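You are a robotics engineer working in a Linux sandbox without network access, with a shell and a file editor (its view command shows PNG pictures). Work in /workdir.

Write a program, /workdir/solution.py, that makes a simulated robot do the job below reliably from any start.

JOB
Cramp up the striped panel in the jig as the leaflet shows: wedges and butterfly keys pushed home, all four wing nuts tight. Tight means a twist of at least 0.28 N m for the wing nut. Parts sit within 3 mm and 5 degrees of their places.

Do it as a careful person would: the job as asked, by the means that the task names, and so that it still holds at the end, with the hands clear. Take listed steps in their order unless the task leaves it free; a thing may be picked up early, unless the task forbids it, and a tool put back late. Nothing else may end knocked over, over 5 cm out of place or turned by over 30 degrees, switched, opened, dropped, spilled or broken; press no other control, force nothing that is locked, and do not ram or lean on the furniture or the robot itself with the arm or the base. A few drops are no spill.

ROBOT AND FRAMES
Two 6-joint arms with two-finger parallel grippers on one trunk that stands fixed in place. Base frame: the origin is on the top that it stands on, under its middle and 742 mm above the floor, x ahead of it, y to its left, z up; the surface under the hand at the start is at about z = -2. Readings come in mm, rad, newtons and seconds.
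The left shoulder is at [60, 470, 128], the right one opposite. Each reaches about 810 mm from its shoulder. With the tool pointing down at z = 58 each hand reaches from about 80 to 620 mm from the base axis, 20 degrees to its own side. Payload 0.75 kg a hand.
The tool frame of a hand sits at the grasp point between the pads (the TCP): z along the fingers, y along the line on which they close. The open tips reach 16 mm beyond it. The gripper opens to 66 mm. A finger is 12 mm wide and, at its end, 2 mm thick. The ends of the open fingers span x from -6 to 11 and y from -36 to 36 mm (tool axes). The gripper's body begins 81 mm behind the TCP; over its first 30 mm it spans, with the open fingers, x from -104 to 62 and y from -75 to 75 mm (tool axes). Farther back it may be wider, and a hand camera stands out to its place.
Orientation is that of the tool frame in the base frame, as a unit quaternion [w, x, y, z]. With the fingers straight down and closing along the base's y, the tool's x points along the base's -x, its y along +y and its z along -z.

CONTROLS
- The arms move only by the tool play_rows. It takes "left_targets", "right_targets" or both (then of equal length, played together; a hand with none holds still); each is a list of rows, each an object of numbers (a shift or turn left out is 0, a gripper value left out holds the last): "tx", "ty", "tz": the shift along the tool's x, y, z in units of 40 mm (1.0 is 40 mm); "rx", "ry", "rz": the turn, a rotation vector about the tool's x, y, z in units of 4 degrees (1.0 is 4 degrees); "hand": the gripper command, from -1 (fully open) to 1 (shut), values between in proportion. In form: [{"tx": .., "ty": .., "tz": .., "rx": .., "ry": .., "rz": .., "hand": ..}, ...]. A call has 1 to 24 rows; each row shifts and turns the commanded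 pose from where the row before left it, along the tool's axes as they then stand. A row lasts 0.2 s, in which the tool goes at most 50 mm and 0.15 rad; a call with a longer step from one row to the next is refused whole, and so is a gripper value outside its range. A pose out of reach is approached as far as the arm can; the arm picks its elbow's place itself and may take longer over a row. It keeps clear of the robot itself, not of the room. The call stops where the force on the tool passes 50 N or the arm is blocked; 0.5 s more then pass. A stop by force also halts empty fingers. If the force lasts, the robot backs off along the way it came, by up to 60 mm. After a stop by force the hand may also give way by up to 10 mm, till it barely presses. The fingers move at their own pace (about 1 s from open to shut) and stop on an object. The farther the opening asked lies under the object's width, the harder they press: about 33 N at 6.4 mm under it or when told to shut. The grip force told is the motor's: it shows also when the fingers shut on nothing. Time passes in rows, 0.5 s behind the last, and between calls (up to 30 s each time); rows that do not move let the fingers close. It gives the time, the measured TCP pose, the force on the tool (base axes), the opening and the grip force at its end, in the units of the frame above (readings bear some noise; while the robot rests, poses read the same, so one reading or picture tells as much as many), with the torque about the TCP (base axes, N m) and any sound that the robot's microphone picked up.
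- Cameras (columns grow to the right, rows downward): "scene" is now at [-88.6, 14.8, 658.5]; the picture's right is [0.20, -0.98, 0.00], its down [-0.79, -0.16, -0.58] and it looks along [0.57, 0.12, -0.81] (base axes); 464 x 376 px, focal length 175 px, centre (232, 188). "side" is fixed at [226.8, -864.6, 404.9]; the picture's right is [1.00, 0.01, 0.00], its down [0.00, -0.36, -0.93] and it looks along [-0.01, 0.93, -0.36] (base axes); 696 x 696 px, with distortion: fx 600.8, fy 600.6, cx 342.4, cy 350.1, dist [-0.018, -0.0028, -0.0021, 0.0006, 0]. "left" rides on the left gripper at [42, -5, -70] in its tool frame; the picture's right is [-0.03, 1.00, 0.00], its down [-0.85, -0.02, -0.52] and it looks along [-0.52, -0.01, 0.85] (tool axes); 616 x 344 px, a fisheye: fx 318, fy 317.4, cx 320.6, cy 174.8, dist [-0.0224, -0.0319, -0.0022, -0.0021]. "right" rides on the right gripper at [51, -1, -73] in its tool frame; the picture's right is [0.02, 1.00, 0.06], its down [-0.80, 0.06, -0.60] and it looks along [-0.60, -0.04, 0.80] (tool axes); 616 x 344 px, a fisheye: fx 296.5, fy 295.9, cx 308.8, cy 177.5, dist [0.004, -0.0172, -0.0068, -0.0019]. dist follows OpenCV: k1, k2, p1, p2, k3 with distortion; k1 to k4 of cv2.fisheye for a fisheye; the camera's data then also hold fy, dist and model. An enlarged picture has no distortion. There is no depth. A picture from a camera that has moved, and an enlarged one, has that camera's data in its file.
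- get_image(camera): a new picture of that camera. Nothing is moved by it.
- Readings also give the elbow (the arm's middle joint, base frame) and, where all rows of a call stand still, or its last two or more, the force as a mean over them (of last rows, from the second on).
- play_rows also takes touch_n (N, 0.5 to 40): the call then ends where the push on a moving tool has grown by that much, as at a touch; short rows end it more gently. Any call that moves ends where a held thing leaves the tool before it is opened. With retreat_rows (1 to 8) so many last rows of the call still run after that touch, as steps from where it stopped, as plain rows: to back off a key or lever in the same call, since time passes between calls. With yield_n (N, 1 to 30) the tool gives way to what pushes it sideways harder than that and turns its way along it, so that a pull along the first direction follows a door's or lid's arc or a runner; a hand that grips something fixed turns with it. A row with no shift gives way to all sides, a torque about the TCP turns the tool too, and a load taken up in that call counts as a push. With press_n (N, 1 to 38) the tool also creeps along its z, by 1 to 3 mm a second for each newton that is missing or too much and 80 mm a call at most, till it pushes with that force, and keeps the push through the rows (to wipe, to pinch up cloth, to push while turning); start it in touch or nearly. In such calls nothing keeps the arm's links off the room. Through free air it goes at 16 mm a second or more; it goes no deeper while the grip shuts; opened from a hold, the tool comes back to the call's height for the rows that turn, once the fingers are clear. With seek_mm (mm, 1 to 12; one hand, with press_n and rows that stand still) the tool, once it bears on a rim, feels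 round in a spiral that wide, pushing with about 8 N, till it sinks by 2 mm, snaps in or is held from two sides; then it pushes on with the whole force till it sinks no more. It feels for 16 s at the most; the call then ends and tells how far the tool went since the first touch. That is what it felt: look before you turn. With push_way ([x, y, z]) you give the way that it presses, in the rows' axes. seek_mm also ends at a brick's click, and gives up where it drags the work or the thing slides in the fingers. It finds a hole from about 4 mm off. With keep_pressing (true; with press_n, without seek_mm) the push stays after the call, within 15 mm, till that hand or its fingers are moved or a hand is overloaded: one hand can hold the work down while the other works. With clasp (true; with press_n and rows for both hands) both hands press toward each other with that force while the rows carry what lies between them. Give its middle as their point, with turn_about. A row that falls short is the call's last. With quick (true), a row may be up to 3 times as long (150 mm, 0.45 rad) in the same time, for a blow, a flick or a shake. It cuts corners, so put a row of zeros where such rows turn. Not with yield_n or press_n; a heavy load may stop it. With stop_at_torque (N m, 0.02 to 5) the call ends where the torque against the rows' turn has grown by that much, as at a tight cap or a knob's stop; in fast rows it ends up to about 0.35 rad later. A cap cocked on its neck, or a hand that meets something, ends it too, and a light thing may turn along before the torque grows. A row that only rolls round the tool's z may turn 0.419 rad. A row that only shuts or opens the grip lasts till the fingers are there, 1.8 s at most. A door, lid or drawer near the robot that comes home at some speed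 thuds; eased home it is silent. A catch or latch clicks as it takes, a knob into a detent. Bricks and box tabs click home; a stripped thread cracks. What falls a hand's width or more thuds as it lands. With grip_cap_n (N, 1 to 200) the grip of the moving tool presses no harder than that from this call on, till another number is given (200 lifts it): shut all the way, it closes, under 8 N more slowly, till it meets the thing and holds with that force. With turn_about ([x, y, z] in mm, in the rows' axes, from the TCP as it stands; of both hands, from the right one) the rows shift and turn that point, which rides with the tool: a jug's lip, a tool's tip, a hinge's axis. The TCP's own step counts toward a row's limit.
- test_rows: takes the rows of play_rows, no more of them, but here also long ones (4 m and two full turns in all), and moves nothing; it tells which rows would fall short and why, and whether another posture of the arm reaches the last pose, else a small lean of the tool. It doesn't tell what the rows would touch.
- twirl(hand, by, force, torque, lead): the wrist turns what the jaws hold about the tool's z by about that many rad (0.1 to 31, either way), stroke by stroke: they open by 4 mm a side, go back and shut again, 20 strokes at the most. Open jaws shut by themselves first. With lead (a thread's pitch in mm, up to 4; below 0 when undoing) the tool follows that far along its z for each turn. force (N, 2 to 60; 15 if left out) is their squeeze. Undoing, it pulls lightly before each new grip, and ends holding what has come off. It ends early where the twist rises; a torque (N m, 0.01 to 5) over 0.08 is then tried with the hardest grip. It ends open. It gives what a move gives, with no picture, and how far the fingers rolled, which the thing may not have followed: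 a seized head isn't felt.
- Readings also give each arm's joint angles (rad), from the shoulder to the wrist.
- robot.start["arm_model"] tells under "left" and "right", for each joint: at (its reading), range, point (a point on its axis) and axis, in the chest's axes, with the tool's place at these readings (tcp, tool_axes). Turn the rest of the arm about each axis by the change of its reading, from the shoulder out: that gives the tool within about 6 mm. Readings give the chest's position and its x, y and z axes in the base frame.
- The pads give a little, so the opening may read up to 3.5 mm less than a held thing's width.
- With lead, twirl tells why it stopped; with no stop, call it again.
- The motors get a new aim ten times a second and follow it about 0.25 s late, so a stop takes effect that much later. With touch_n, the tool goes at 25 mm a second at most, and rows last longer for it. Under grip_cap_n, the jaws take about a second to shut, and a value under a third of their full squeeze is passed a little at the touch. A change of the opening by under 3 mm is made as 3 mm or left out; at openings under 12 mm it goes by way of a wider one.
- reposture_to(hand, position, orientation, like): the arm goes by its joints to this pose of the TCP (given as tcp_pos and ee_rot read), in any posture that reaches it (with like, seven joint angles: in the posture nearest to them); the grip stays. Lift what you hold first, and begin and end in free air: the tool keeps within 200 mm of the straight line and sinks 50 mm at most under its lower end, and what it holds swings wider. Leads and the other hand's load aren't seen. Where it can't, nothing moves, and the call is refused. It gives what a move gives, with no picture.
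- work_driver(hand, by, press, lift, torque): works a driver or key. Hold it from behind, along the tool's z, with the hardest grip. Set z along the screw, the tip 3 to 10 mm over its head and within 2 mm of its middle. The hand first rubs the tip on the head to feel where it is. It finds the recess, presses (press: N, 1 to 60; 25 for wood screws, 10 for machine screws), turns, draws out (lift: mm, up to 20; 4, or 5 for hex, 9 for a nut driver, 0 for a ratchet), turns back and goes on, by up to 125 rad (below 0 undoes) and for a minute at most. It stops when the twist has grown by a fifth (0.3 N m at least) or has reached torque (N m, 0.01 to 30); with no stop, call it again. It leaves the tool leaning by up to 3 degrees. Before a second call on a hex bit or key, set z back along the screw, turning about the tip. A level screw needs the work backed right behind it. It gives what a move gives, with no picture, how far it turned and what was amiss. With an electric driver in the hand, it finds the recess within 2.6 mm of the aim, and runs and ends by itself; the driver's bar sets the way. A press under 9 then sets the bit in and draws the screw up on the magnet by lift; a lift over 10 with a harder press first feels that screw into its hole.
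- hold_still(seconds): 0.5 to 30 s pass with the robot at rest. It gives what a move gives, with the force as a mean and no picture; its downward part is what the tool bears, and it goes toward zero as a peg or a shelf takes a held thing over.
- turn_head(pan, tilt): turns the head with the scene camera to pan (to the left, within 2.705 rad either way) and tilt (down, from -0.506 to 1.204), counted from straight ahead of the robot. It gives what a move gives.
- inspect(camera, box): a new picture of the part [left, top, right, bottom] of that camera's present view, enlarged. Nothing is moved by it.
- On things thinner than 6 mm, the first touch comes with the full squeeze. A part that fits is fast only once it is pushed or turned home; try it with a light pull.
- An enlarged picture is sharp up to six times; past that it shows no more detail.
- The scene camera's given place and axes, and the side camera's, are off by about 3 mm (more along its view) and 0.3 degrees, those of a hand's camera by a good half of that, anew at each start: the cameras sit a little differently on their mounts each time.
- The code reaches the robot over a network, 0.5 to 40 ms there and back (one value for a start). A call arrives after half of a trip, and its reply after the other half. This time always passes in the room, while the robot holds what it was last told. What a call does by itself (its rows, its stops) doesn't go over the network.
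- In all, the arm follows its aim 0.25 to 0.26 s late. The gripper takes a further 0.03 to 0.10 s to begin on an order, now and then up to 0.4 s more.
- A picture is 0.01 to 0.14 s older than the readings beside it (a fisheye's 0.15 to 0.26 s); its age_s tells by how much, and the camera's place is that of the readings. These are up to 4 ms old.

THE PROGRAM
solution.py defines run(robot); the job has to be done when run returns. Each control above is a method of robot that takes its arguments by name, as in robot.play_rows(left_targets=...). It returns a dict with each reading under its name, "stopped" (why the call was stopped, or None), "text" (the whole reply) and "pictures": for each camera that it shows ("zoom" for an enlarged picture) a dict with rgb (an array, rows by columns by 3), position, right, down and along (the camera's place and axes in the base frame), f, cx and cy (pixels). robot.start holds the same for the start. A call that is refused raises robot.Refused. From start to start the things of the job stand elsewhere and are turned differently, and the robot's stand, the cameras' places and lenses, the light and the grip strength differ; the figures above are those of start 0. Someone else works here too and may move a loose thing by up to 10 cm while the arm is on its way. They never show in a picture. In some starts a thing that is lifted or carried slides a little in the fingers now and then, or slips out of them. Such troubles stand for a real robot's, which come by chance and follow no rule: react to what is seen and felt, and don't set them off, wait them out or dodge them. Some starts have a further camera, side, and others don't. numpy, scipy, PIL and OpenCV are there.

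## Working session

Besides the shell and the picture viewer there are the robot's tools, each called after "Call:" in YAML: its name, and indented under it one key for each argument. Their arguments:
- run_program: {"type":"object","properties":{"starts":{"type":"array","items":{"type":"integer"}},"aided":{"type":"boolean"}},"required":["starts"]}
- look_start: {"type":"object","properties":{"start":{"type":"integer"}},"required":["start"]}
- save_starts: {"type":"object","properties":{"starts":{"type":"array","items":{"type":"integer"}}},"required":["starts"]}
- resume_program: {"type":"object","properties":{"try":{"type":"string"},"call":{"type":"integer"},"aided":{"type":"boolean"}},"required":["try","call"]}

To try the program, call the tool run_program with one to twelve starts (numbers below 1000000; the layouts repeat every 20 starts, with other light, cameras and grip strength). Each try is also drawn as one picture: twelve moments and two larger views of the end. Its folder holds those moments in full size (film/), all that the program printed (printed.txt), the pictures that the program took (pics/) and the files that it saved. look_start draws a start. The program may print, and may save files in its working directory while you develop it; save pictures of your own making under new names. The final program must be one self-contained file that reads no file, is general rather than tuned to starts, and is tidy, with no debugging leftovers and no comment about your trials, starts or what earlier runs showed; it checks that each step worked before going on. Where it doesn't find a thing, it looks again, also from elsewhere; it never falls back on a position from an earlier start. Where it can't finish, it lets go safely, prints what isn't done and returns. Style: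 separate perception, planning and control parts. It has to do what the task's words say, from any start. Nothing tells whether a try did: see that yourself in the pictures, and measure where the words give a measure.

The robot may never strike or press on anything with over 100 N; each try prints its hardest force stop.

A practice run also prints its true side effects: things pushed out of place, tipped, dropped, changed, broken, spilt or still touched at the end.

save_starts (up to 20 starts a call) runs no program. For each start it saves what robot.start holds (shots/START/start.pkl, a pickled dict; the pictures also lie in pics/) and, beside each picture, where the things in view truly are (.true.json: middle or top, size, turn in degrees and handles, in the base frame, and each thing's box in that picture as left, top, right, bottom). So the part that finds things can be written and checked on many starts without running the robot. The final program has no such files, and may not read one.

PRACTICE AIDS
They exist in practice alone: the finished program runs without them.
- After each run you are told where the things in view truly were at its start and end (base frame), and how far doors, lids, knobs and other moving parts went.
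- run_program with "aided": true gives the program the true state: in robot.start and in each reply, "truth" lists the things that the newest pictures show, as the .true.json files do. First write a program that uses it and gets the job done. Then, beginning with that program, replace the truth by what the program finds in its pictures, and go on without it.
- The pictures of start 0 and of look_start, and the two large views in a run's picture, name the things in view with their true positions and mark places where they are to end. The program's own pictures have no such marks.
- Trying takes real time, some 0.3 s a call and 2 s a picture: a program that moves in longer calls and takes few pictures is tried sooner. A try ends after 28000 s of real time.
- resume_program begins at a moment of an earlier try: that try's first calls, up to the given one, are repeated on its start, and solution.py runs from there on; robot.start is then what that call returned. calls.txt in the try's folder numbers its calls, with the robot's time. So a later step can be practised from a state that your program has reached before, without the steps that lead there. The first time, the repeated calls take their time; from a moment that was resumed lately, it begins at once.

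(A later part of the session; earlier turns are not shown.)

```bash
cd /workdir && for r in 138 147 139; do echo == $r; grep -a "STROKE\|STEP 3[0-9]\|STEP 4[01]" runs/041_start$r/log.txt | tail -27 | cut -c1-330; done; cat src/d_parts.py | head -40
```

```text
== 138
[1123 1743s] STROKE 7.77 False lean 1 -0.71:0.08 2.72:0.14 2.47:-0.09 F 7.0 gap 21.0
[1136 1760s] STROKE 4.52 False lean 1 -0.74:0.08 1.55:0.16 1.79:0.19 2.04:0.17 2.28:0.21 2.54:0.20 2.73:0.18 2.47:-0.10 F 8.0 gap 21.0
[1150 1776s] STROKE 1.26 False lean 1 -0.82:-0.05 -0.53:0.14 -0.43:0.13 -0.32:0.16 -0.07:0.09 0.18:0.13 0.42:0.10 0.67:0.17 0.87:0.10 0.61:-0.06 F 8.0 gap 20.8
[1151 1778s] STEP 30 snug_up [('nut', array([-106., -112.]))] real 1800
[1180 1812s] STROKE 6.28 True lean 0 -2.69:-0.10 -2.41:0.09 -2.30:0.12 -2.18:0.09 -1.93:0.14 -1.68:0.15 -1.43:0.15 -1.18:0.13 -0.93:0.10 -0.68:0.11 -0.43:0.10 -0.18:0.12 0.07:0.10 0.31:0.16 0.56:0.10 0.81:0.09 1.05:0.12 1.31:0.14 1.55:0.20 1.80:0.32 1.90:0.48 1.66:0.06 F 8.0 gap 21.4
[1182 1814s] STEP 31 snug_up [('nut', array([ 106., -112.]))] real 1853
[1211 1848s] STROKE 6.28 True lean 0 -0.77:0.09 -0.49:0.06 -0.38:0.14 -0.28:0.14 -0.03:0.17 0.22:0.21 0.47:0.18 0.72:0.20 0.96:0.23 1.07:0.23 1.18:0.21 1.43:0.25 1.54:0.24 1.65:0.26 1.76:0.25 1.87:0.24 1.98:0.26 2.09:0.28 2.20:0.26 2.31:0.32 2.42:0.34 2.53:0.38 2.28:0.00 F 12.0 gap 21.4
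[1213 1849s] STEP 32 snug_up [('nut', array([-106.,  112.]))] real 1945
[1235 1878s] STROKE 6.28 True lean 0 -0.81:-0.11 -0.54:0.11 -0.42:0.12 -0.32:0.14 -0.07:0.21 0.18:0.13 0.43:0.15 0.67:0.14 0.92:0.13 1.17:0.11 1.42:0.18 1.67:0.14 1.92:0.21 2.17:0.40 1.92:0.11 F 11.0 gap 21.1
[1237 1880s] STEP 33 snug_up [('nut', array([106., 112.]))] real 1984
[1254 1902s] STROKE 6.28 True lean 5 0.06:-0.07 0.35:0.12 0.46:0.12 0.56:0.20 0.81:0.20 1.05:0.27 1.16:0.35 1.27:0.38 1.03:0.05 F 15.0 gap 21.1
[1256 1904s] STEP 34 tighten [('nut', array([106., 112.]))] real 2020
[1276 1931s] STROKE 6.28 True lean 6 -2.30:0.09 -2.03:0.13 -1.92:0.10 -1.81:0.40 -1.70:0.43 -1.60:0.52 -1.49:0.60 -1.38:0.76 -1.28:0.84 -1.17:0.80 -1.07:1.00 -1.31:0.01 F 17.0 gap 22.6
[1278 1932s] STEP 35 tighten [('nut', array([-106.,  112.]))] real 2066
[1290 1947s] STROKE 6.28 True lean 0 -1.40:0.12 -1.13:0.10 -1.01:0.06 -0.93:0.86 -0.83:0.97 -1.06:-0.07 F 6.0 gap 22.1
[1292 1949s] STEP 36 tighten [('nut', array([ 106., -112.]))] real 2088
[1307 1972s] STROKE 6.28 True lean 0 -1.06:-0.08 -0.78:0.06 -0.68:0.13 -0.57:0.38 -0.46:0.39 -0.35:0.38 -0.27:1.03 -0.51:0.08 F 11.0 gap 22.6
[1309 1974s] STEP 37 tighten [('nut', array([-106., -112.]))] real 2126
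[1321 1992s] STROKE 6.28 True lean 0 -1.70:-0.09 -1.42:0.12 -1.31:0.10 -1.23:0.76 -1.12:1.11 -1.35:0.05 F 6.0 gap 22.6
[1323 1993s] STEP 38 tighten [('nut', array([106., 112.]))] real 2152
[1335 2014s] STROKE 6.28 True lean 6 -1.59:0.06 -1.31:0.13 -1.20:0.16 -1.11:1.03 -1.33:0.10 F 13.0 gap 21.6
[1337 2015s] STEP 39 tighten [('nut', array([-106.,  112.]))] real 2176
[1348 2030s] STROKE 6.28 True lean 0 -1.30:0.08 -1.03:0.14 -0.91:0.08 -0.83:0.96 -1.08:-0.03 F 7.0 gap 21.8
[1350 2032s] STEP 40 tighten [('nut', array([ 106., -112.]))] real 2200
[1365 2054s] STROKE 6.28 True lean 1 -0.78:0.08 -0.51:0.10 -0.40:0.19 -0.31:0.55 -0.25:2.48 -0.50:0.01 F 9.0 gap 23.4
[1367 2056s] STEP 41 tighten [('nut', array([-106., -112.]))] real 2228
[1379 2074s] STROKE 6.28 True lean 0 -1.63:-0.07 -1.35:0.11 -1.24:0.14 -1.13:0.50 -1.05:1.36 -1.29:0.08 F 8.0 gap 22.2
== 147
[1053 1665s] STEP 30 snug_up [('nut', array([-106., -112.]))] real 1747
[1073 1686s] STROKE 6.28 False lean 0 0.13:-0.03 0.40:0.06 0.52:0.11 0.62:0.11 0.86:0.15 1.11:0.18 1.37:0.08 1.61:0.12 1.86:0.15 2.11:0.13 2.36:0.17 2.62:0.16 2.73:0.14 2.49:-0.06 F 8.0 gap 21.6
[1092 1708s] STROKE 6.28 True lean 0 -0.84:-0.12 -0.56:0.10 -0.44:0.06 -0.34:0.15 -0.09:0.15 0.15:0.13 0.40:0.11 0.65:0.12 0.90:0.09 1.14:0.17 1.40:0.13 1.65:0.12 1.90:0.09 2.15:0.24 2.25:0.38 2.00:-0.09 F 8.0 gap 21.9
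[1094 1710s] STEP 31 snug_up [('nut', array([ 106., -112.]))] real 1805
[1116 1737s] STROKE 6.28 False lean 0 0.04:-0.05 0.31:0.09 0.43:0.08 0.53:0.18 0.79:0.13 1.03:0.10 1.28:0.12 1.53:0.14 1.78:0.22 1.89:0.15 2.14:0.24 2.25:0.19 2.50:0.23 2.61:0.16 2.73:0.23 2.49:-0.10 F 13.0 gap 21.9
[1130 1753s] STROKE 6.28 True lean 0 -0.84:-0.12 -0.56:0.11 -0.45:0.11 -0.35:0.27 -0.24:0.24 -0.13:0.28 -0.02:0.29 0.09:0.35 0.19:0.38 -0.06:0.08 F 6.0 gap 21.9
[1132 1755s] STEP 32 snug_up [('nut', array([-106.,  112.]))] real 1907
[1155 1785s] STROKE 6.28 False lean 0 -0.24:0.11 0.03:0.12 0.14:0.14 0.24:0.18 0.49:0.16 0.74:0.16 0.99:0.17 1.24:0.14 1.49:0.14 1.74:0.16 1.99:0.19 2.24:0.23 2.36:0.12 2.60:0.15 2.74:0.21 2.48:-0.10 F 11.0 gap 21.3
[1168 1801s] STROKE 6.28 True lean 1 -0.84:-0.15 -0.56:0.13 -0.45:0.16 -0.34:0.18 -0.09:0.23 0.01:0.30 0.12:0.36 -0.13:-0.12 F 8.0 gap 21.6
[1170 1802s] STEP 33 snug_up [('nut', array([106., 112.]))] real 1973
[1196 1834s] STROKE 6.28 True lean 6 -1.91:0.04 -1.64:0.10 -1.53:0.11 -1.42:0.15 -1.18:0.19 -0.93:0.18 -0.68:0.20 -0.43:0.20 -0.18:0.25 -0.07:0.24 0.04:0.25 0.15:0.23 0.26:0.24 0.36:0.27 0.48:0.28 0.58:0.26 0.69:0.34 0.80:0.41 0.54:0.02 F 15.0 gap 21.9
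[1198 1836s] STEP 34 tighten [('nut', array([106., 112.]))] real 2048
[1216 1858s] STROKE 6.28 True lean 6 0.33:0.09 0.60:0.12 0.71:0.14 0.81:0.40 0.93:0.48 1.03:0.57 1.14:0.56 1.24:0.65 1.35:0.74 1.46:0.79 1.52:2.53 1.27:0.03 F 19.0 gap 24.3
[1218 1859s] STEP 35 tighten [('nut', array([-106.,  112.]))] real 2091
[1229 1876s] STROKE 6.28 True lean 0 -0.34:-0.14 -0.05:0.10 0.05:0.09 0.13:0.99 -0.12:0.00 F 4.0 gap 22.2
[1231 1878s] STEP 36 tighten [('nut', array([ 106., -112.]))] real 2109
[1251 1906s] STROKE 6.28 True lean 0 -0.28:0.06 -0.00:0.07 0.11:0.14 0.21:0.32 0.31:0.43 0.42:0.43 0.53:0.49 0.64:0.60 0.74:0.71 0.85:0.81 0.96:0.81 1.05:1.26 0.80:0.04 F 9.0 gap 23.7
[1253 1907s] STEP 37 tighten [('nut', array([-106., -112.]))] real 2163
[1268 1929s] STROKE 6.28 True lean 1 -1.34:0.05 -1.06:0.06 -0.95:0.06 -0.85:0.47 -0.76:1.09 -1.00:-0.13 F 8.0 gap 23.4
[1270 1931s] STEP 38 tighten [('nut', array([106., 112.]))] real 2192
[1282 1950s] STROKE 6.28 True lean 6 -2.13:0.05 -1.86:0.15 -1.74:0.13 -1.66:0.99 -1.90:-0.14 F 11.0 gap 21.9
[1284 1952s] STEP 39 tighten [('nut', array([-106.,  112.]))] real 2221
[1295 1969s] STROKE 6.28 True lean 0 -0.32:-0.12 -0.04:0.10 0.06:0.12 0.14:1.08 -0.11:0.01 F 4.0 gap 21.6
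[1297 1971s] STEP 40 tighten [('nut', array([ 106., -112.]))] real 2240
[1311 1996s] STROKE 6.28 True lean 0 -2.63:0.10 -2.35:0.08 -2.24:0.10 -2.13:0.52 -2.09:2.60 -2.32:0.01 F 8.0 gap 23.7
[1313 1997s] STEP 41 tighten [('nut', array([-106., -112.]))] real 2267
[1325 2014s] STROKE 6.28 True lean 1 -1.26:0.09 -0.99:0.05 -0.87:0.08 -0.79:0.71 -0.70:1.38 -0.93:0.10 F 6.0 gap 22.8
== 139
[1239 1952s] STROKE 8.21 False lean 1 -0.71:0.14 2.73:0.09 2.47:-0.12 F 15.0 gap 19.9
[1249 1967s] STROKE 5.24 False lean 1 -0.67:-0.00 2.32:0.13 2.57:0.13 2.73:0.12 2.48:-0.05 F 14.0 gap 19.9
[1266 1986s] STROKE 1.72 False lean 1 -0.71:0.09 -0.44:0.09 -0.33:0.11 -0.22:0.13 0.03:0.15 0.28:0.10 0.52:0.12 0.78:0.12 1.03:0.13 1.28:0.11 1.42:0.15 1.17:-0.10 F 14.0 gap 20.3
[1267 1988s] STEP 30 snug_up [('nut', array([-106., -112.]))] real 2020
[1293 2021s] STROKE 6.28 True lean 0 -2.13:-0.03 -1.84:0.11 -1.74:0.13 -1.62:0.14 -1.38:0.16 -1.13:0.11 -0.88:0.13 -0.63:0.12 -0.37:0.07 -0.13:0.09 0.12:0.14 0.37:0.12 0.62:0.12 0.86:0.11 1.12:0.11 1.36:0.17 1.62:0.19 1.86:0.43 1.61:0.03 F 13.0 gap 20.7
[1295 2023s] STEP 31 snug_up [('nut', array([ 106., -112.]))] real 2069
[1316 2050s] STROKE 6.28 True lean 15 -0.89:-0.08 -0.62:0.11 -0.50:0.19 -0.40:0.18 -0.15:0.13 0.10:0.22 0.21:0.24 0.31:0.29 0.43:0.26 0.53:0.32 0.64:0.29 0.75:0.35 0.86:0.38 0.63:0.10 F 12.0 gap 20.7
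[1318 2052s] STEP 32 snug_up [('nut', array([-106.,  112.]))] real 2129
[1343 2083s] STROKE 6.28 True lean 0 -2.22:-0.08 -1.95:0.18 -1.83:0.18 -1.73:0.12 -1.48:0.21 -1.23:0.12 -0.98:0.16 -0.73:0.12 -0.48:0.06 -0.23:0.15 0.03:0.13 0.27:0.08 0.51:0.24 0.62:0.24 0.74:0.29 0.84:0.34 0.95:0.40 0.70:-0.14 F 7.0 gap 20.3
[1345 2085s] STEP 33 snug_up [('nut', array([106., 112.]))] real 2181
[1369 2113s] STROKE 6.28 True lean 0 -0.69:0.10 -0.41:0.07 -0.30:0.12 -0.19:0.18 0.06:0.14 0.30:0.17 0.55:0.26 0.66:0.19 0.91:0.20 1.16:0.25 1.27:0.22 1.52:0.25 1.62:0.27 1.74:0.32 1.85:0.30 1.96:0.32 2.07:0.39 1.83:0.14 F 10.0 gap 20.3
[1371 2114s] STEP 34 tighten [('nut', array([106., 112.]))] real 2249
[1390 2142s] STROKE 6.28 True lean 0 -1.51:-0.10 -1.23:0.13 -1.12:0.13 -1.02:0.33 -0.91:0.34 -0.80:0.43 -0.69:0.44 -0.59:0.50 -0.47:0.63 -0.37:0.60 -0.29:1.50 -0.52:0.10 F 11.0 gap 21.1
[1392 2144s] STEP 35 tighten [('nut', array([-106.,  112.]))] real 2297
[1403 2160s] STROKE 6.28 True lean 0 -2.64:0.04 -2.36:0.10 -2.25:0.15 -2.17:1.00 -2.41:-0.16 F 6.0 gap 20.3
[1405 2161s] STEP 36 tighten [('nut', array([ 106., -112.]))] real 2317
[1426 2191s] STROKE 6.28 True lean 15 0.36:0.08 0.63:0.09 0.75:0.14 0.85:0.33 0.95:0.45 1.06:0.54 1.17:0.55 1.27:0.70 1.38:0.72 1.49:0.80 1.60:0.89 1.71:0.83 1.81:1.04 1.56:0.14 F 17.0 gap 22.6
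[1428 2192s] STEP 37 tighten [('nut', array([-106., -112.]))] real 2377
[1440 2214s] STROKE 6.28 True lean 1 -1.74:-0.01 -1.46:0.12 -1.35:0.17 -1.26:0.94 -1.51:-0.02 F 10.0 gap 21.1
[1442 2216s] STEP 38 tighten [('nut', array([106., 112.]))] real 2404
[1454 2236s] STROKE 6.28 True lean 0 -0.77:0.07 -0.49:0.13 -0.38:0.13 -0.33:1.88 -0.57:-0.11 F 8.0 gap 20.3
[1456 2238s] STEP 39 tighten [('nut', array([-106.,  112.]))] real 2426
[1468 2255s] STROKE 6.28 True lean 0 -2.60:-0.03 -2.33:0.09 -2.22:0.16 -2.13:0.99 -2.37:0.10 F 6.0 gap 21.1
[1470 2257s] STEP 40 tighten [('nut', array([ 106., -112.]))] real 2449
[1484 2280s] STROKE 6.28 True lean 15 -1.78:0.16 -1.51:0.17 -1.39:0.13 -1.31:0.88 -1.20:1.02 -1.44:-0.11 F 16.0 gap 21.1
[1486 2282s] STEP 41 tighten [('nut', array([-106., -112.]))] real 2478
[1498 2297s] STROKE 6.28 True lean 0 -1.74:-0.11 -1.45:0.09 -1.35:0.12 -1.25:0.70 -1.16:1.22 -1.40:0.08 F 11.0 gap 21.1
from c_fit import *
# ======================================================================================
# MODELS: the parts and their places in the jig (nominal mm; z = 0 is a thing's foot)
# ======================================================================================

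RAIL_TOP, PANEL_TOP, BAR_TOP, WASHER_TOP, STUD_TOP = 34.0, 54.0, 78.0, 82.5, 90.0
FENCE, STAVE_WIDTH, POCKET_DEPTH, POCKETS = 78.1, 52.0, 10.0, (22.0, -65.0)
STUD_X, STUD_Y, SLOT_Y, WEDGE_LEAN = 106.0, 112.0, 48.0, 4 * DEG
WEDGE_HOME, PITCH = 21.5, 1.25
SNUG, TIGHT = 0.36, 0.9
TRAY_TOP, WALL_GAP = 10.0, 55.0
TRAY_SEATS = {"wedge": [(117, y, 12) for y in (-34, 34)], "washer": [(x, y, 19) for x in (0, 58) for y in (-34, 34)]}
STAVES = ["dark stave", "light stave"]
PARTS = {"dark stave": 2, "light stave": 1, "wedge": 2, "key": 4, "bar": 2, "washer": 4, "nut": 4}
# The directions of its own that a part may have up when it lies, and the lean from which it falls back on its foot.
RESTS = {"dark stave": [Z, Y, -Y], "light stave": [Z, Y], "wedge": [(0, 1, 0.07), X], "key": [Z, X, Y, -Z],
         "bar": [Z, Y], "washer": [Z], "nut": [Z, (0, 2, -1), Y, (1, 3, 0), (-1, 3, 0)]}
SAFE_LEAN = {"dark stave": 55 * DEG, "light stave": 55 * DEG, "key": 30 * DEG, "bar": 44 * DEG,
             "washer": 45 * DEG, "nut": 33 * DEG}
FINGERTIP = np.array([4.0, 0.0, 15.0])


def jig_pieces():
    pieces = [[box(-124.9, 124.9, -164.9, 164.9, 0, 12)],
              [bevelled(FENCE, 96.2, -90, 90, [(12, 0), (49, 0), (52, 3)])]]
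    for s in (1, -1):
        pieces += [[box(-121.9, 121.9, s * 97.1, s * 126.9, 12, RAIL_TOP)],
                   [bevelled(-70, 70, s * 140.45, s * 158, [(12, 0), (43, 0), (46, 3)])],
                   [np.vstack([rectangle(-122, x, s * 24, s * 72, z) for x, z in ((-84, 12), (-89.45, 54))])]]
        pieces += [[bevelled(-95, -82.15, s * a, s * b, [(12, 0), (52, 0), (54, 2)])]
                   for a, b in ((24, SLOT_Y - 15.65), (SLOT_Y + 15.65, 72))]
        for t in (1, -1):
            pieces += [[turned(t * STUD_X, s * STUD_Y, [(RAIL_TOP, 3.95), (88.4, 3.95), (STUD_TOP, 2.95)], 20)],
                       [turned(t * 105, s * 148, [(11, 4), (12.2, 4)], 20)]]
    return pieces


def tray_pieces():
    slots = [box(x - 5.6, x + 5.6, y - 15.7, y + 15.7, z, 36) for x, y, z in TRAY_SEATS["wedge"]]
    pegs = [[turned(x, y, [(low, radius), (high, radius)])]
```

```bash
cd /workdir && cat src/h_plan.py src/g_eyes.py; cat tools/mk.py
```

```text
from g_eyes import *
# ======================================================================================
# PLANNING: grips, hand-overs and ways through the air
# ======================================================================================

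DOWN = np.diag([-1.0, 1.0, -1.0, 1.0])
ROLL_RANGE, FORK_PLAY = 2.75, 25 * DEG


def pointing(at, tilt=0.0):
    """The tool with its fingertips at a pose's origin, pointing down its z and closing along its y."""
    return at @ pose(5 * abs(np.sin(tilt)) * Z, Y * tilt) @ DOWN @ pose(-FINGERTIP)


def parking(arm):
    x, y, _ = arm.kinematics.shoulder
    return flat(x + 260, y - 25, 290) @ DOWN


class Grip:
    """A way to hold a thing: the tool's pose in the thing's axes."""

    def __init__(self, at, tilt, width, cost=0.0):
        self.tool, self.width, self.cost = pointing(at, tilt), width, cost
        self.lifts = abs(at[0, 3]) < 70


def grips_of(thing, by_the_ends=False):
    if thing.fallen:
        return grips_of_fallen(thing)
    across, along = (0, np.pi), (np.pi / 2, -np.pi / 2)
    pinches = {  # turns, width, height of the fingertips, cost
        "key": [(across, 38, 13, 0), (along, 16, 13, 6)],
        "wedge": [(along, 30, 54, 0)],
        "bar": [(across, 28, 9, 0), (across, 28, 15, 3)],
        "washer": [(np.arange(12) * np.pi / 6, 24, height, cost) for height, cost in ((-1.5, 0), (0.3, 3))],
        "nut": [(along, 39, 5, 0), (across, 16, 3, 12)],
    }.get(thing.kind, [(across, STAVE_WIDTH, 7, 0), (across, STAVE_WIDTH, 11.5, 4)])
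    end = thing.size[0] / thing.scale / 2 - 14
    offsets = [0] if not thing.long else [end, -end] if by_the_ends else [0, 42, -42]
    return [Grip(flat(offset * thing.scale, 0, height * thing.scale, yaw), tilt * DEG, width * thing.scale, cost + 8 * bool(offset))
            for yaws, width, height, cost in pinches for yaw in yaws for offset in offsets
            for tilt in (0, 6, -6, 12, -12, 18, -18, 25, -25, 32, -32)]


def grips_of_fallen(thing):
    """Grips across whatever is level of a thing that lies on its side or head, with the hand leaning either way."""
    grips, corners = [], thing.corners
    near_top = apply(thing.pose, Z * max(0.64 * thing.size[2], thing.size[2] - 13))
    axes = thing.pose[:3, :3].T[[1, 2] if thing.long else [0] if thing.kind == "nut" else [0, 1]]
    for axis in np.vstack([axes, -axes]):
        closing = unit(axis * (1, 1, 0))
        sides = (corners - near_top) @ closing
        if abs(axis[2]) < 0.72 and np.ptp(sides) < 56:
            x, y, _ = near_top + closing * (sides.min() + sides.max()) / 2
            at = flat(x, y, max(corners[:, 2].min() + 0.5, corners[:, 2].max() - 13), np.arctan2(-closing[0], closing[1]))
            grips += [Grip(inv(thing.pose) @ at, tilt * DEG, np.ptp(sides), 40 * axis[2] ** 2) for tilt in range(-48, 49, 4)]
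    return grips


def better_side(thing):
    """The direction of a fallen thing that is to be up as it is let go again; None if it can be taken as it lies."""
    if thing.kind == "wedge":
        return np.sign(thing.up[0]) * X + Y if abs(thing.up[0]) > 0.8 else None
    if thing.fallen:
        return X if thing.up[2] < -0.8 else rot(unit(np.cross(Z, thing.up)) * SAFE_LEAN[thing.kind]) @ Z


def likenesses(thing, at):
    """The poses in which a thing does as well as in this one."""
    count = {"dark stave": 1, "washer": 12, "nut": 12}.get(thing.kind, 2)
    return [at @ flat(0, 0, 0, 2 * np.pi * k / count) for k in range(count)]


class Planner:
    """Keeps the hands and what they hold within reach and clear of the scene."""

    def __init__(self, scene, arms):
        self.scene, self.arms = scene, arms
        self.failures = []

    @staticmethod
    def hand_points(arm, gap):
        points = [finger.shape.points[::9] + Y * side * gap / 2 for side, finger in zip((1, -1), arm.fingers)]
        return np.vstack(points + [arm.tool.shape.points])

    def clearance(self, points, but=(), table=True):
        """For each point, about how far it is from the nearest thing (30 mm at the most)."""
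        room = np.minimum(30.0, points[:, 2] - self.scene.TABLE if table else np.full(len(points), 30.0))
        for thing in [*self.scene.things, *self.scene.fixtures, self.scene.guard]:
            if thing not in but:
                corners = apply(thing.pose, thing.shape.hull.corners)
                near = np.flatnonzero(((points > corners.min(0) - 30) & (points < corners.max(0) + 30)).all(1))
                if len(near):
                    room[near] = np.minimum(room[near], thing.shape.clearance(apply(inv(thing.pose), points[near])))
        return room

    def elbow_room(self, arm, joints):
        wall = self.scene.wall.pose
        return (wall[:3, 3] - arm.kinematics.heel(joints)) @ wall[:3, 1] - 42

    def strain(self, arm, joints):
        """How awkward a posture near the table is; infinite out of reach or against the robot itself."""
        kinematics = arm.kinematics
        bend = joints[2] - kinematics.crank
        wrist = kinematics.wrist(joints)
        room = min(np.hypot(*(wrist - kinematics.shoulder)[:2]) - 175, np.hypot(*wrist[:2]) - 130)
        if (bend < 0.42 or room < 0 or joints[4] < 0.35 or self.elbow_room(arm, joints) < 15
                or (joints < kinematics.low + 0.25).any() or (joints > kinematics.high - 0.25).any()):
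            return np.inf
        return (max(0.0, 1.0 - bend) / 0.22) ** 2 + (max(0.0, 20 - room) / 12) ** 2

    def within_reach(self, arm, tool):
        """The posture for a pose in the air, moved out or leant about the fingertips as far as the arm needs."""
        tip = apply(tool, FINGERTIP)
        hinge = unit(np.cross(tip - arm.kinematics.shoulder, Z))
        for _ in range(20):
            if self.elbow_room(arm, arm.calibration.joints(tool)) > 0:
                break
            tool = shifted(tool, 5 * np.cross(Z, hinge))
        for lean in np.arange(0, 50 * DEG, 2 * DEG):
            joints = arm.calibration.joints(swung(tool, tip, hinge * lean))
            if joints[2] - arm.kinematics.crank > 0.36:
                return joints
        raise Trouble(f"a place is out of the {arm.side} arm's reach")

    def strains(self, arm, tools, weight=1.0):
        """What many poses that lie close together cost in strain and in the hand's lean."""
        joints = arm.kinematics.joints(tools[0])
        error = arm.kinematics.tool(joints) @ inv(arm.calibration.tool(joints))
        leans = np.arccos(-np.array(tools)[:, 2, 2].clip(-1, 1)) / DEG
        return np.array([weight * self.strain(arm, arm.kinematics.joints(shifted(error @ tool, 12 * Z))) + lean ** 2 / 200
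                         if lean < 55 else np.inf for tool, lean in zip(tools, leans)])

    def crowding(self, arm, tool, gap, but):
        """What it costs that the hand comes near other things; infinite if it touches."""
        points = self.hand_points(arm, gap)
        behind, points = FINGERTIP[2] - points[:, 2], apply(tool, points)
        over_table = np.where(behind > 30, points[:, 2] - self.scene.TABLE, 30)
        room = (np.minimum(self.clearance(points, but, table=False), over_table) - 0.08 * behind).min()
        return np.inf if room < -3 else (max(0.0, 6 - room) / 3) ** 2 + 15 * max(0.0, -room)

    def opening(self, arm, thing, at, grip):
        """(cost, gap) with which the fingers best come down round a thing at a pose."""
        if apply(at @ grip.tool, [FINGERTIP - 5 * X, FINGERTIP + 5 * X])[:, 2].min() < self.scene.TABLE - 0.7:
            return np.inf, 0.0
        return min((cost + self.crowding(arm, at @ grip.tool, gap, [thing]), gap)
                   for cost, gap in ((0, min(66.0, grip.width + 13)), (2, grip.width + 7)))

    def mishap(self, tool):
        """What it costs that grips near this pose have failed."""
        return sum(8 * np.exp(-np.sum((difference(tool, failure) / np.repeat([30, 0.3], 3)) ** 2)) for failure in self.failures)

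    def hops(self, grips, start, ends):
        """The ways (cost, arm, grip, end) to carry a thing from one pose to one of some others."""
        found = []
        for arm in self.arms if grips else []:
            first = self.strains(arm, [start @ grip.tool for grip in grips])
            pairs = [(cost + grip.cost, grip, end) for cost, grip in zip(first, grips) if cost < np.inf for end in ends]
            tools = [end @ grip.tool for _, grip, end in pairs]
            for (cost, grip, end), tool, last in zip(pairs, tools, self.strains(arm, tools, 2.5) if tools else []):
                if last < np.inf:
                    looking_away = 1 + tool[:3, 0] @ np.tanh((self.scene.jig.place - tool[:3, 3]) / 150 * (1, 1, 0))
                    found.append((cost + last + 0.7 * looking_away, arm, grip, end))
        return sorted(found, key=lambda hop: hop[0])

    def best_hop(self, thing, start, ends, grips=None):
        best, crowded = (np.inf, None, None, None), {}
        for cost, arm, grip, end in self.hops(grips or grips_of(thing), start, ends):
            if cost >= best[0]:
                break
            if (arm, grip) not in crowded:
                crowded[arm, grip] = self.opening(arm, thing, start, grip)[0] + self.mishap(start @ grip.tool)
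            cost += crowded[arm, grip]
            if cost < best[0]:
                cost += self.crowding(arm, shifted(end @ grip.tool, 12 * Z), grip.width + 4, [thing])
            if cost < best[0]:
                best = (cost, arm, grip, end)
        return best

    def resting_places(self, thing, middle=(140, 0)):
        """The roomiest free places on the table round a point, which is between the arms if none is given."""
        found = []
        square = yaw_of(self.scene.jig.pose)
        yaws = [square + np.pi / 2, yaw_of(thing.pose)] if thing.long else square + np.arange(4) * np.pi / 4
        for x, y, yaw in itertools.product(range(-48, 61, 12), range(-60, 61, 20), yaws):
            at = flat(middle[0] + x, middle[1] + y, self.scene.TABLE, yaw)
            room = self.clearance(apply(at, thing.shape.points[::8]), [thing], table=False).min()
            if room > 8:
                found.append((room - abs(y) / 20 - abs(x) / 10, at))
        return [at for _, at in sorted(found, key=lambda place: -place[0])[:4]]

    def places_nearby(self, thing):
        """Free places that a long thing can be dragged to."""
        places = [shifted(thing.pose, far * rot(way * np.pi / 4 * Z)[0]) for far in (22, 45) for way in range(8)]
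        return [at for at in places if self.clearance(apply(at, thing.shape.points[::8]), [thing], table=False).min() > 1]

    def ways_to_lie(self, thing, up, middle=(140, 0)):
        """Poses with that direction of a thing up, turned all ways, at the best resting place."""
        return [thing.lying(place @ flat(0, 0, 0, yaw), up) for place in self.resting_places(thing, middle)[:1]
                for yaw in np.arange(0, 2 * np.pi, np.pi if thing.long else np.pi / 6)]

    def stops(self, thing, dragging):
        """Where a thing may be left on its way: (poses that are alike, grips)."""
        if thing.fallen:
            return [([place], None) for place in self.ways_to_lie(thing, thing.up)]
        stops = [(likenesses(thing, place)[::6 if thing.kind == "nut" else 1], None) for place in self.resting_places(thing)]
        if dragging:
            stops += [([place], grips_of(thing, by_the_ends=True)) for place in self.places_nearby(thing)]
        return stops

    def next_hop(self, thing, goal):
        """(arm, grip, end, last): to the goal, or to a place where it gets on its foot or another hand or grip takes over."""
        goals, last = likenesses(thing, goal), True
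        if (up := better_side(thing)) is not None:
            goals, last = self.ways_to_lie(thing, up) + self.ways_to_lie(thing, up, thing.middle), False
        cost, *hop = self.best_hop(thing, thing.pose, goals)
        for places, grips in self.stops(thing, dragging=cost > 15 and thing.long) if cost > 6 else []:
            to_there, *first = self.best_hop(thing, thing.pose, places, grips)
            if to_there + 5 < cost:
                onward = self.best_hop(thing, places[0], goals)[0]
                if grips:
                    onward = min(onward, 20 + self.best_hop(thing, places[0], places)[0])
                if 5 + to_there + onward < cost:
                    cost, hop, last = 5 + to_there + onward, first, False
        if cost == np.inf:
            raise Trouble(f"no hand can get at the {thing.kind}")
        return (*hop, last)

    def handiest(self, things, goal):
        """One that has fallen on the jig, else the easiest to pick up; of dark staves, one that lies the right way round."""
        jig = self.scene.jig
        return min(things, key=lambda thing: self.best_hop(thing, thing.pose, [thing.pose])[0]
                   - 100 * (jig.shape.hull.outside(apply(inv(jig.pose), thing.middle)) < 0)
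                   + (thing.kind == "dark stave") * angle(thing.pose[:3, 0], goal[:3, 0]))

    def place_to_leave(self, arm):
        """A pose on the table for the held thing."""
        thing, side = arm.held, arm.kinematics.shoulder[1]
        up = min(RESTS[thing.kind] + [Z, -X, -Y], key=lambda up: thing.local[2, :3] @ unit(up))
        ends = [end for middle in ((140, 0), (270, 0.65 * side), (380, 0.65 * side), (270, side), (380, side))
                for end in self.ways_to_lie(thing, up, middle)]
        costs = [self.strains(arm, [end @ inv(thing.local)])[0] + self.crowding(arm, end @ inv(thing.local), arm.gap + 7, [thing])
                 + np.linalg.norm(end[:3, 3] - thing.place) / 100 for end in ends]
        if min(costs, default=np.inf) == np.inf:
            raise Trouble(f"there is no place to put the {thing.kind}")
        return ends[np.argmin(costs)]

    def before_turn(self, arm, at, turn):
        """The pose, turned about its z, from which the held thing is best turned clockwise so far."""
        yaws, grip = np.arange(-60, 61, 7.5) * DEG, inv(arm.held.local)
        costs = np.abs(yaws)
        for share in (0.5, 0, -0.5):
            tools = [at @ flat(0, 0, 0, yaw + share * turn) @ grip for yaw in yaws]
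            costs += self.strains(arm, tools).clip(max=99) + [min(99, self.crowding(arm, shifted(tool, 12 * Z), arm.gap, [arm.held])) for tool in tools]
        return at @ flat(0, 0, 0, yaws[costs.argmin()] + turn / 2)

    def best_tool(self, at, gap, but=()):
        """The best (arm, pose) for an empty hand that has its fingertips at a pose and closes along its y."""
        best = (np.inf, None, None)
        tilts = np.repeat([0, 10, -10, 20, -20, 30, -30], 2)
        tools = [pointing(at @ flat(0, 0, 0, np.pi * k), tilt * DEG) for k, tilt in enumerate(tilts)]
        for arm in self.arms:
            costs = self.strains(arm, tools) + tilts ** 2 / 200 + [
                np.linalg.norm(difference(arm.tool.pose, tool) / np.repeat([150, 3], 3)) for tool in tools]
            for k in np.argsort(costs):
                if costs[k] < best[0] and (cost := costs[k] + self.crowding(arm, tools[k], gap, but)) < best[0]:
                    best = (cost, arm, tools[k])
        if best[1] is None:
            raise Trouble("no hand can get there")
        return best[1:]

    def lookout(self, at):
        """An (arm, pose) with the open fingertips at a pose, or else turned or higher up, from where it can look down."""
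        for height, yaw in itertools.product((0, 40), (0, np.pi / 2)):
            with contextlib.suppress(Trouble):
                return self.best_tool(at @ flat(0, 0, height, yaw), 66)
        raise Trouble("no hand can have a look")

    def fork(self, nut, arms=None):
        """The (arm, pose) with the fingers just behind a nut's wings and the wrist wound back."""
        choices, wings = [], apply(nut.pose, 14 * nut.scale * Z)
        for arm, lean in itertools.product(arms or self.arms, range(0, 22, 3)):
            hinge = unit(np.cross(wings - arm.kinematics.shoulder, Z))
            tools = [swung(pointing(flat(*wings - 8 * Z, yaw_of(nut.pose) + yaw + FORK_PLAY)), wings, hinge * lean * DEG)
                     for yaw in (-np.pi / 4, 3 * np.pi / 4)]
            joints, tool = min(((arm.calibration.joints(tool), tool) for tool in tools),
                               key=lambda choice: (choice[0][5] + ROLL_RANGE) % (2 * np.pi))
            choices.append((self.strain(arm, np.r_[joints[:5], 0]) + (lean / 8) ** 2 - 0.1 * joints[2], arm, tool))
        cost, arm, tool = min(choices, key=lambda choice: choice[0])
        if cost == np.inf:
            raise Trouble("no hand can turn a nut")
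        return arm, tool

    def room_along(self, arm, postures, gap):
        """The least clearance on a way, not counting what is near at its very ends."""
        points = self.hand_points(arm, gap)
        if arm.held:
            points = np.vstack([points, apply(arm.held.local, arm.held.shape.points[::9])])
        joints = [postures[0]] + [joints for a, b in itertools.pairwise(postures) for joints in arm.line(a, b, 0.4)]
        swept = np.array([apply(arm.calibration.tool(posture), points) for posture in joints])
        room = self.clearance(swept.reshape(-1, 3), [arm.held]).reshape(len(swept), -1).min(1)
        aside = np.minimum(*(np.linalg.norm((swept - swept[k])[..., :2], axis=-1).max(1) for k in (0, -1)))
        return min(np.where(aside < 12, 30.0, room + (25 - 0.4 * aside).clip(0)).min(),
                   25 + 2 * min(self.elbow_room(arm, posture) for posture in joints[1:]))

    def way(self, arm, tool, gap):
        """Postures that take the tool to a pose: up, over and down, no higher than is needed."""
        start, end, best = arm.tool.pose, self.within_reach(arm, tool), (-np.inf, None)
        shoulder = arm.kinematics.shoulder
        for turn_aside in (False, True):
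            for height in (0, 90, 120, 150, 175, 200, 240):
                up, down = ([self.within_reach(arm, shifted(at, Z * (height - at[2, 3])))] if height > at[2, 3] + 3 else []
                            for at in (start, tool))
                postures = up + down + [end]
                if turn_aside:
                    middle = arm.kinematics.joints(flat(shoulder[0] + 270, 0.75 * shoulder[1], max(height, 150)) @ DOWN)
                    postures = up + [np.r_[middle[:5], roll] for roll in (arm.joints[5], end[5])] + down + [end]
                room = self.room_along(arm, [arm.joints] + postures, gap)
                if room > 22:
                    return postures
                best = max(best, (room, postures), key=lambda way: way[0])
        if best[0] < 6:
            raise Trouble(f"the {arm.side} arm has no clear way")
        return best[1]
from f_arm import *
class Eyes:
    """Takes pictures and keeps the scene and the arms' calibrations true to them."""

    def __init__(self, robot, arms):
        self.robot = robot
        robot.turn_head(pan=0.0, tilt=1.0)
        self.scene = Scene(self.panorama(), [arm.kinematics.shoulder for arm in arms])

    def panorama(self):
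        """The scene camera's view of the table, put together from enlarged tiles."""
        whole = self.robot.get_image(camera="scene")["pictures"]["scene"]["rgb"]
        high, wide = whole.shape[0] // 4, whole.shape[1] // 4
        rows, first = [], None
        for top in range(high // 2, 3 * high, high):
            rows.append([])
            for left in range(0, 4 * wide, wide):
                tile = self.robot.inspect(camera="scene", box=[left, top, left + wide, top + high])["pictures"]["zoom"]
                gain = whole[top:top + high, left:left + wide].mean((0, 1)) / tile["rgb"].mean((0, 1))
                rows[-1].append((tile["rgb"] * gain).clip(0, 255).astype(np.uint8))
                first = first or tile
        return View(dict(first, rgb=np.vstack([np.hstack(row) for row in rows])), Frame(camera_pose(first)))

    @staticmethod
    def find_fingers(arm):
        """Finds how the hand camera sits from where it sees the fingers."""
        doubt = np.diag(np.square([2, 1.5, 2, 0.003, 0.003, 0.003]))
        for gap in (66, 24):
            arm.set_gap(gap)
            view = arm.picture(170)
            view.covers = []
            fit = Fit([view], arm.fingers, {arm.mount: doubt}, spacing=3,
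                      only=lambda points: apply(inv(arm.tool.pose), points)[:, 2] > -39).solve(6)
            if fit.support()[0] > 0.35:
                doubt = fit.covariance
            else:
                fit.undo()

    def look(self, arm, unsure=None, row=120):
        """Looks with the hand camera and tells which things it bears out, and how well.

        unsure maps things whose poses are in doubt to their spreads.
        """
        view, unsure = arm.picture(row), unsure or {}
        near = [thing for thing in self.scene.things if thing is not arm.held
                and np.linalg.norm(thing.middle - arm.tip) < 170 + thing.shape.hull.radius]
        others = near + [arm.held] * bool(arm.held)
        doubts = {arm.tool: arm.calibration.doubt(arm.joints)}
        doubts.update({thing: [0.7, 0.7, 0.1, 0, 0, 1 / thing.size.max()] for thing in near if thing.kind != "jig"})
        doubts.update(unsure)
        joint = Fit([view], near, doubts, others)
        Fit([view], near, {arm.tool: doubts[arm.tool]}, others, spacing=7).solve(5, 1600)
        seen = self._see_held(view, arm, near)
        for thing, doubt in unsure.items():
            Fit([view], [thing], {thing: doubt}, others).solve()
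        joint.trace()
        joint.refine((2.5, 1.5, 1, 0.8, 0.7))
        supports = {thing: joint.support(thing) for thing in near}
        standing = {thing: share for thing, (share, count) in supports.items() if share * count > 0.38 * count + 3}
        if sum(np.prod(supports[thing]) for thing in standing) < 20:
            joint.undo()
            return seen
        joint.state = [now if frame in standing or frame is arm.tool else before
                       for frame, now, before in zip(joint.frames, joint.state, joint.start)]
        arm.calibration.learn(arm.joints, arm.tool.pose, joint.covariance[:6, :6])
        return seen | standing

    def seek(self, arm, kind, guesses):
        """Looks with the hand camera for a part, near these poses or lying anyhow; gives (support, thing) of the best fit."""
        self.look(arm)
        view, scene = arm.picture(), self.scene
        things = [Thing(kind, scene.scale, guess) for guess in guesses]
        if not Thing(kind, scene.scale).long:
            things += scene.strays(view, kind, 3, arm.tip, 110)
        return max(((scene.locate(view, thing) - 0.18 * thing.long, thing) for thing in things), key=lambda fit: fit[0], default=(0.0, None))

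    @staticmethod
    def _see_held(view, arm, others):
        for width in (1, 3) if arm.holding else ():
            doubt = spread(arm.held.local, pose(FINGERTIP), np.array([2, 0.7, 2, 0.02, 0.05, 0.03]) * width)
            fit = Fit([view], [arm.held], {arm.held: doubt}, others, spacing=3).solve(4 * width)
            if fit.support()[0] > 0.4:
                return {arm.held: fit.support()[0]}
            fit.undo()
        return {}
"""mk.py [last=N] [state=runs/x:K] [extra=exp/file.py] [final]"""
import sys,glob
from cat import cat
o=dict((a.split('=')+[''])[:2] for a in sys.argv[1:])
files=sorted(glob.glob('/workdir/src/?_*.py'))
if 'final' in o: s=cat(files)
else:
    s=cat(files+['/workdir/exp/dev.py']+([o['extra']] if 'extra' in o else []))+f"LAST={o.get('last',99)}\n"
    if 'state' in o:
        d,k=o['state'].split(':');f=glob.glob(f'/workdir/runs/{d}/state_{int(k):02d}_*')[0];s+=f"STATE={open(f).read()!r}\n";print('resume call',f.split('_')[-1][:-4])
open('/workdir/solution.py','w').write(s);compile(s,'s','exec')
```

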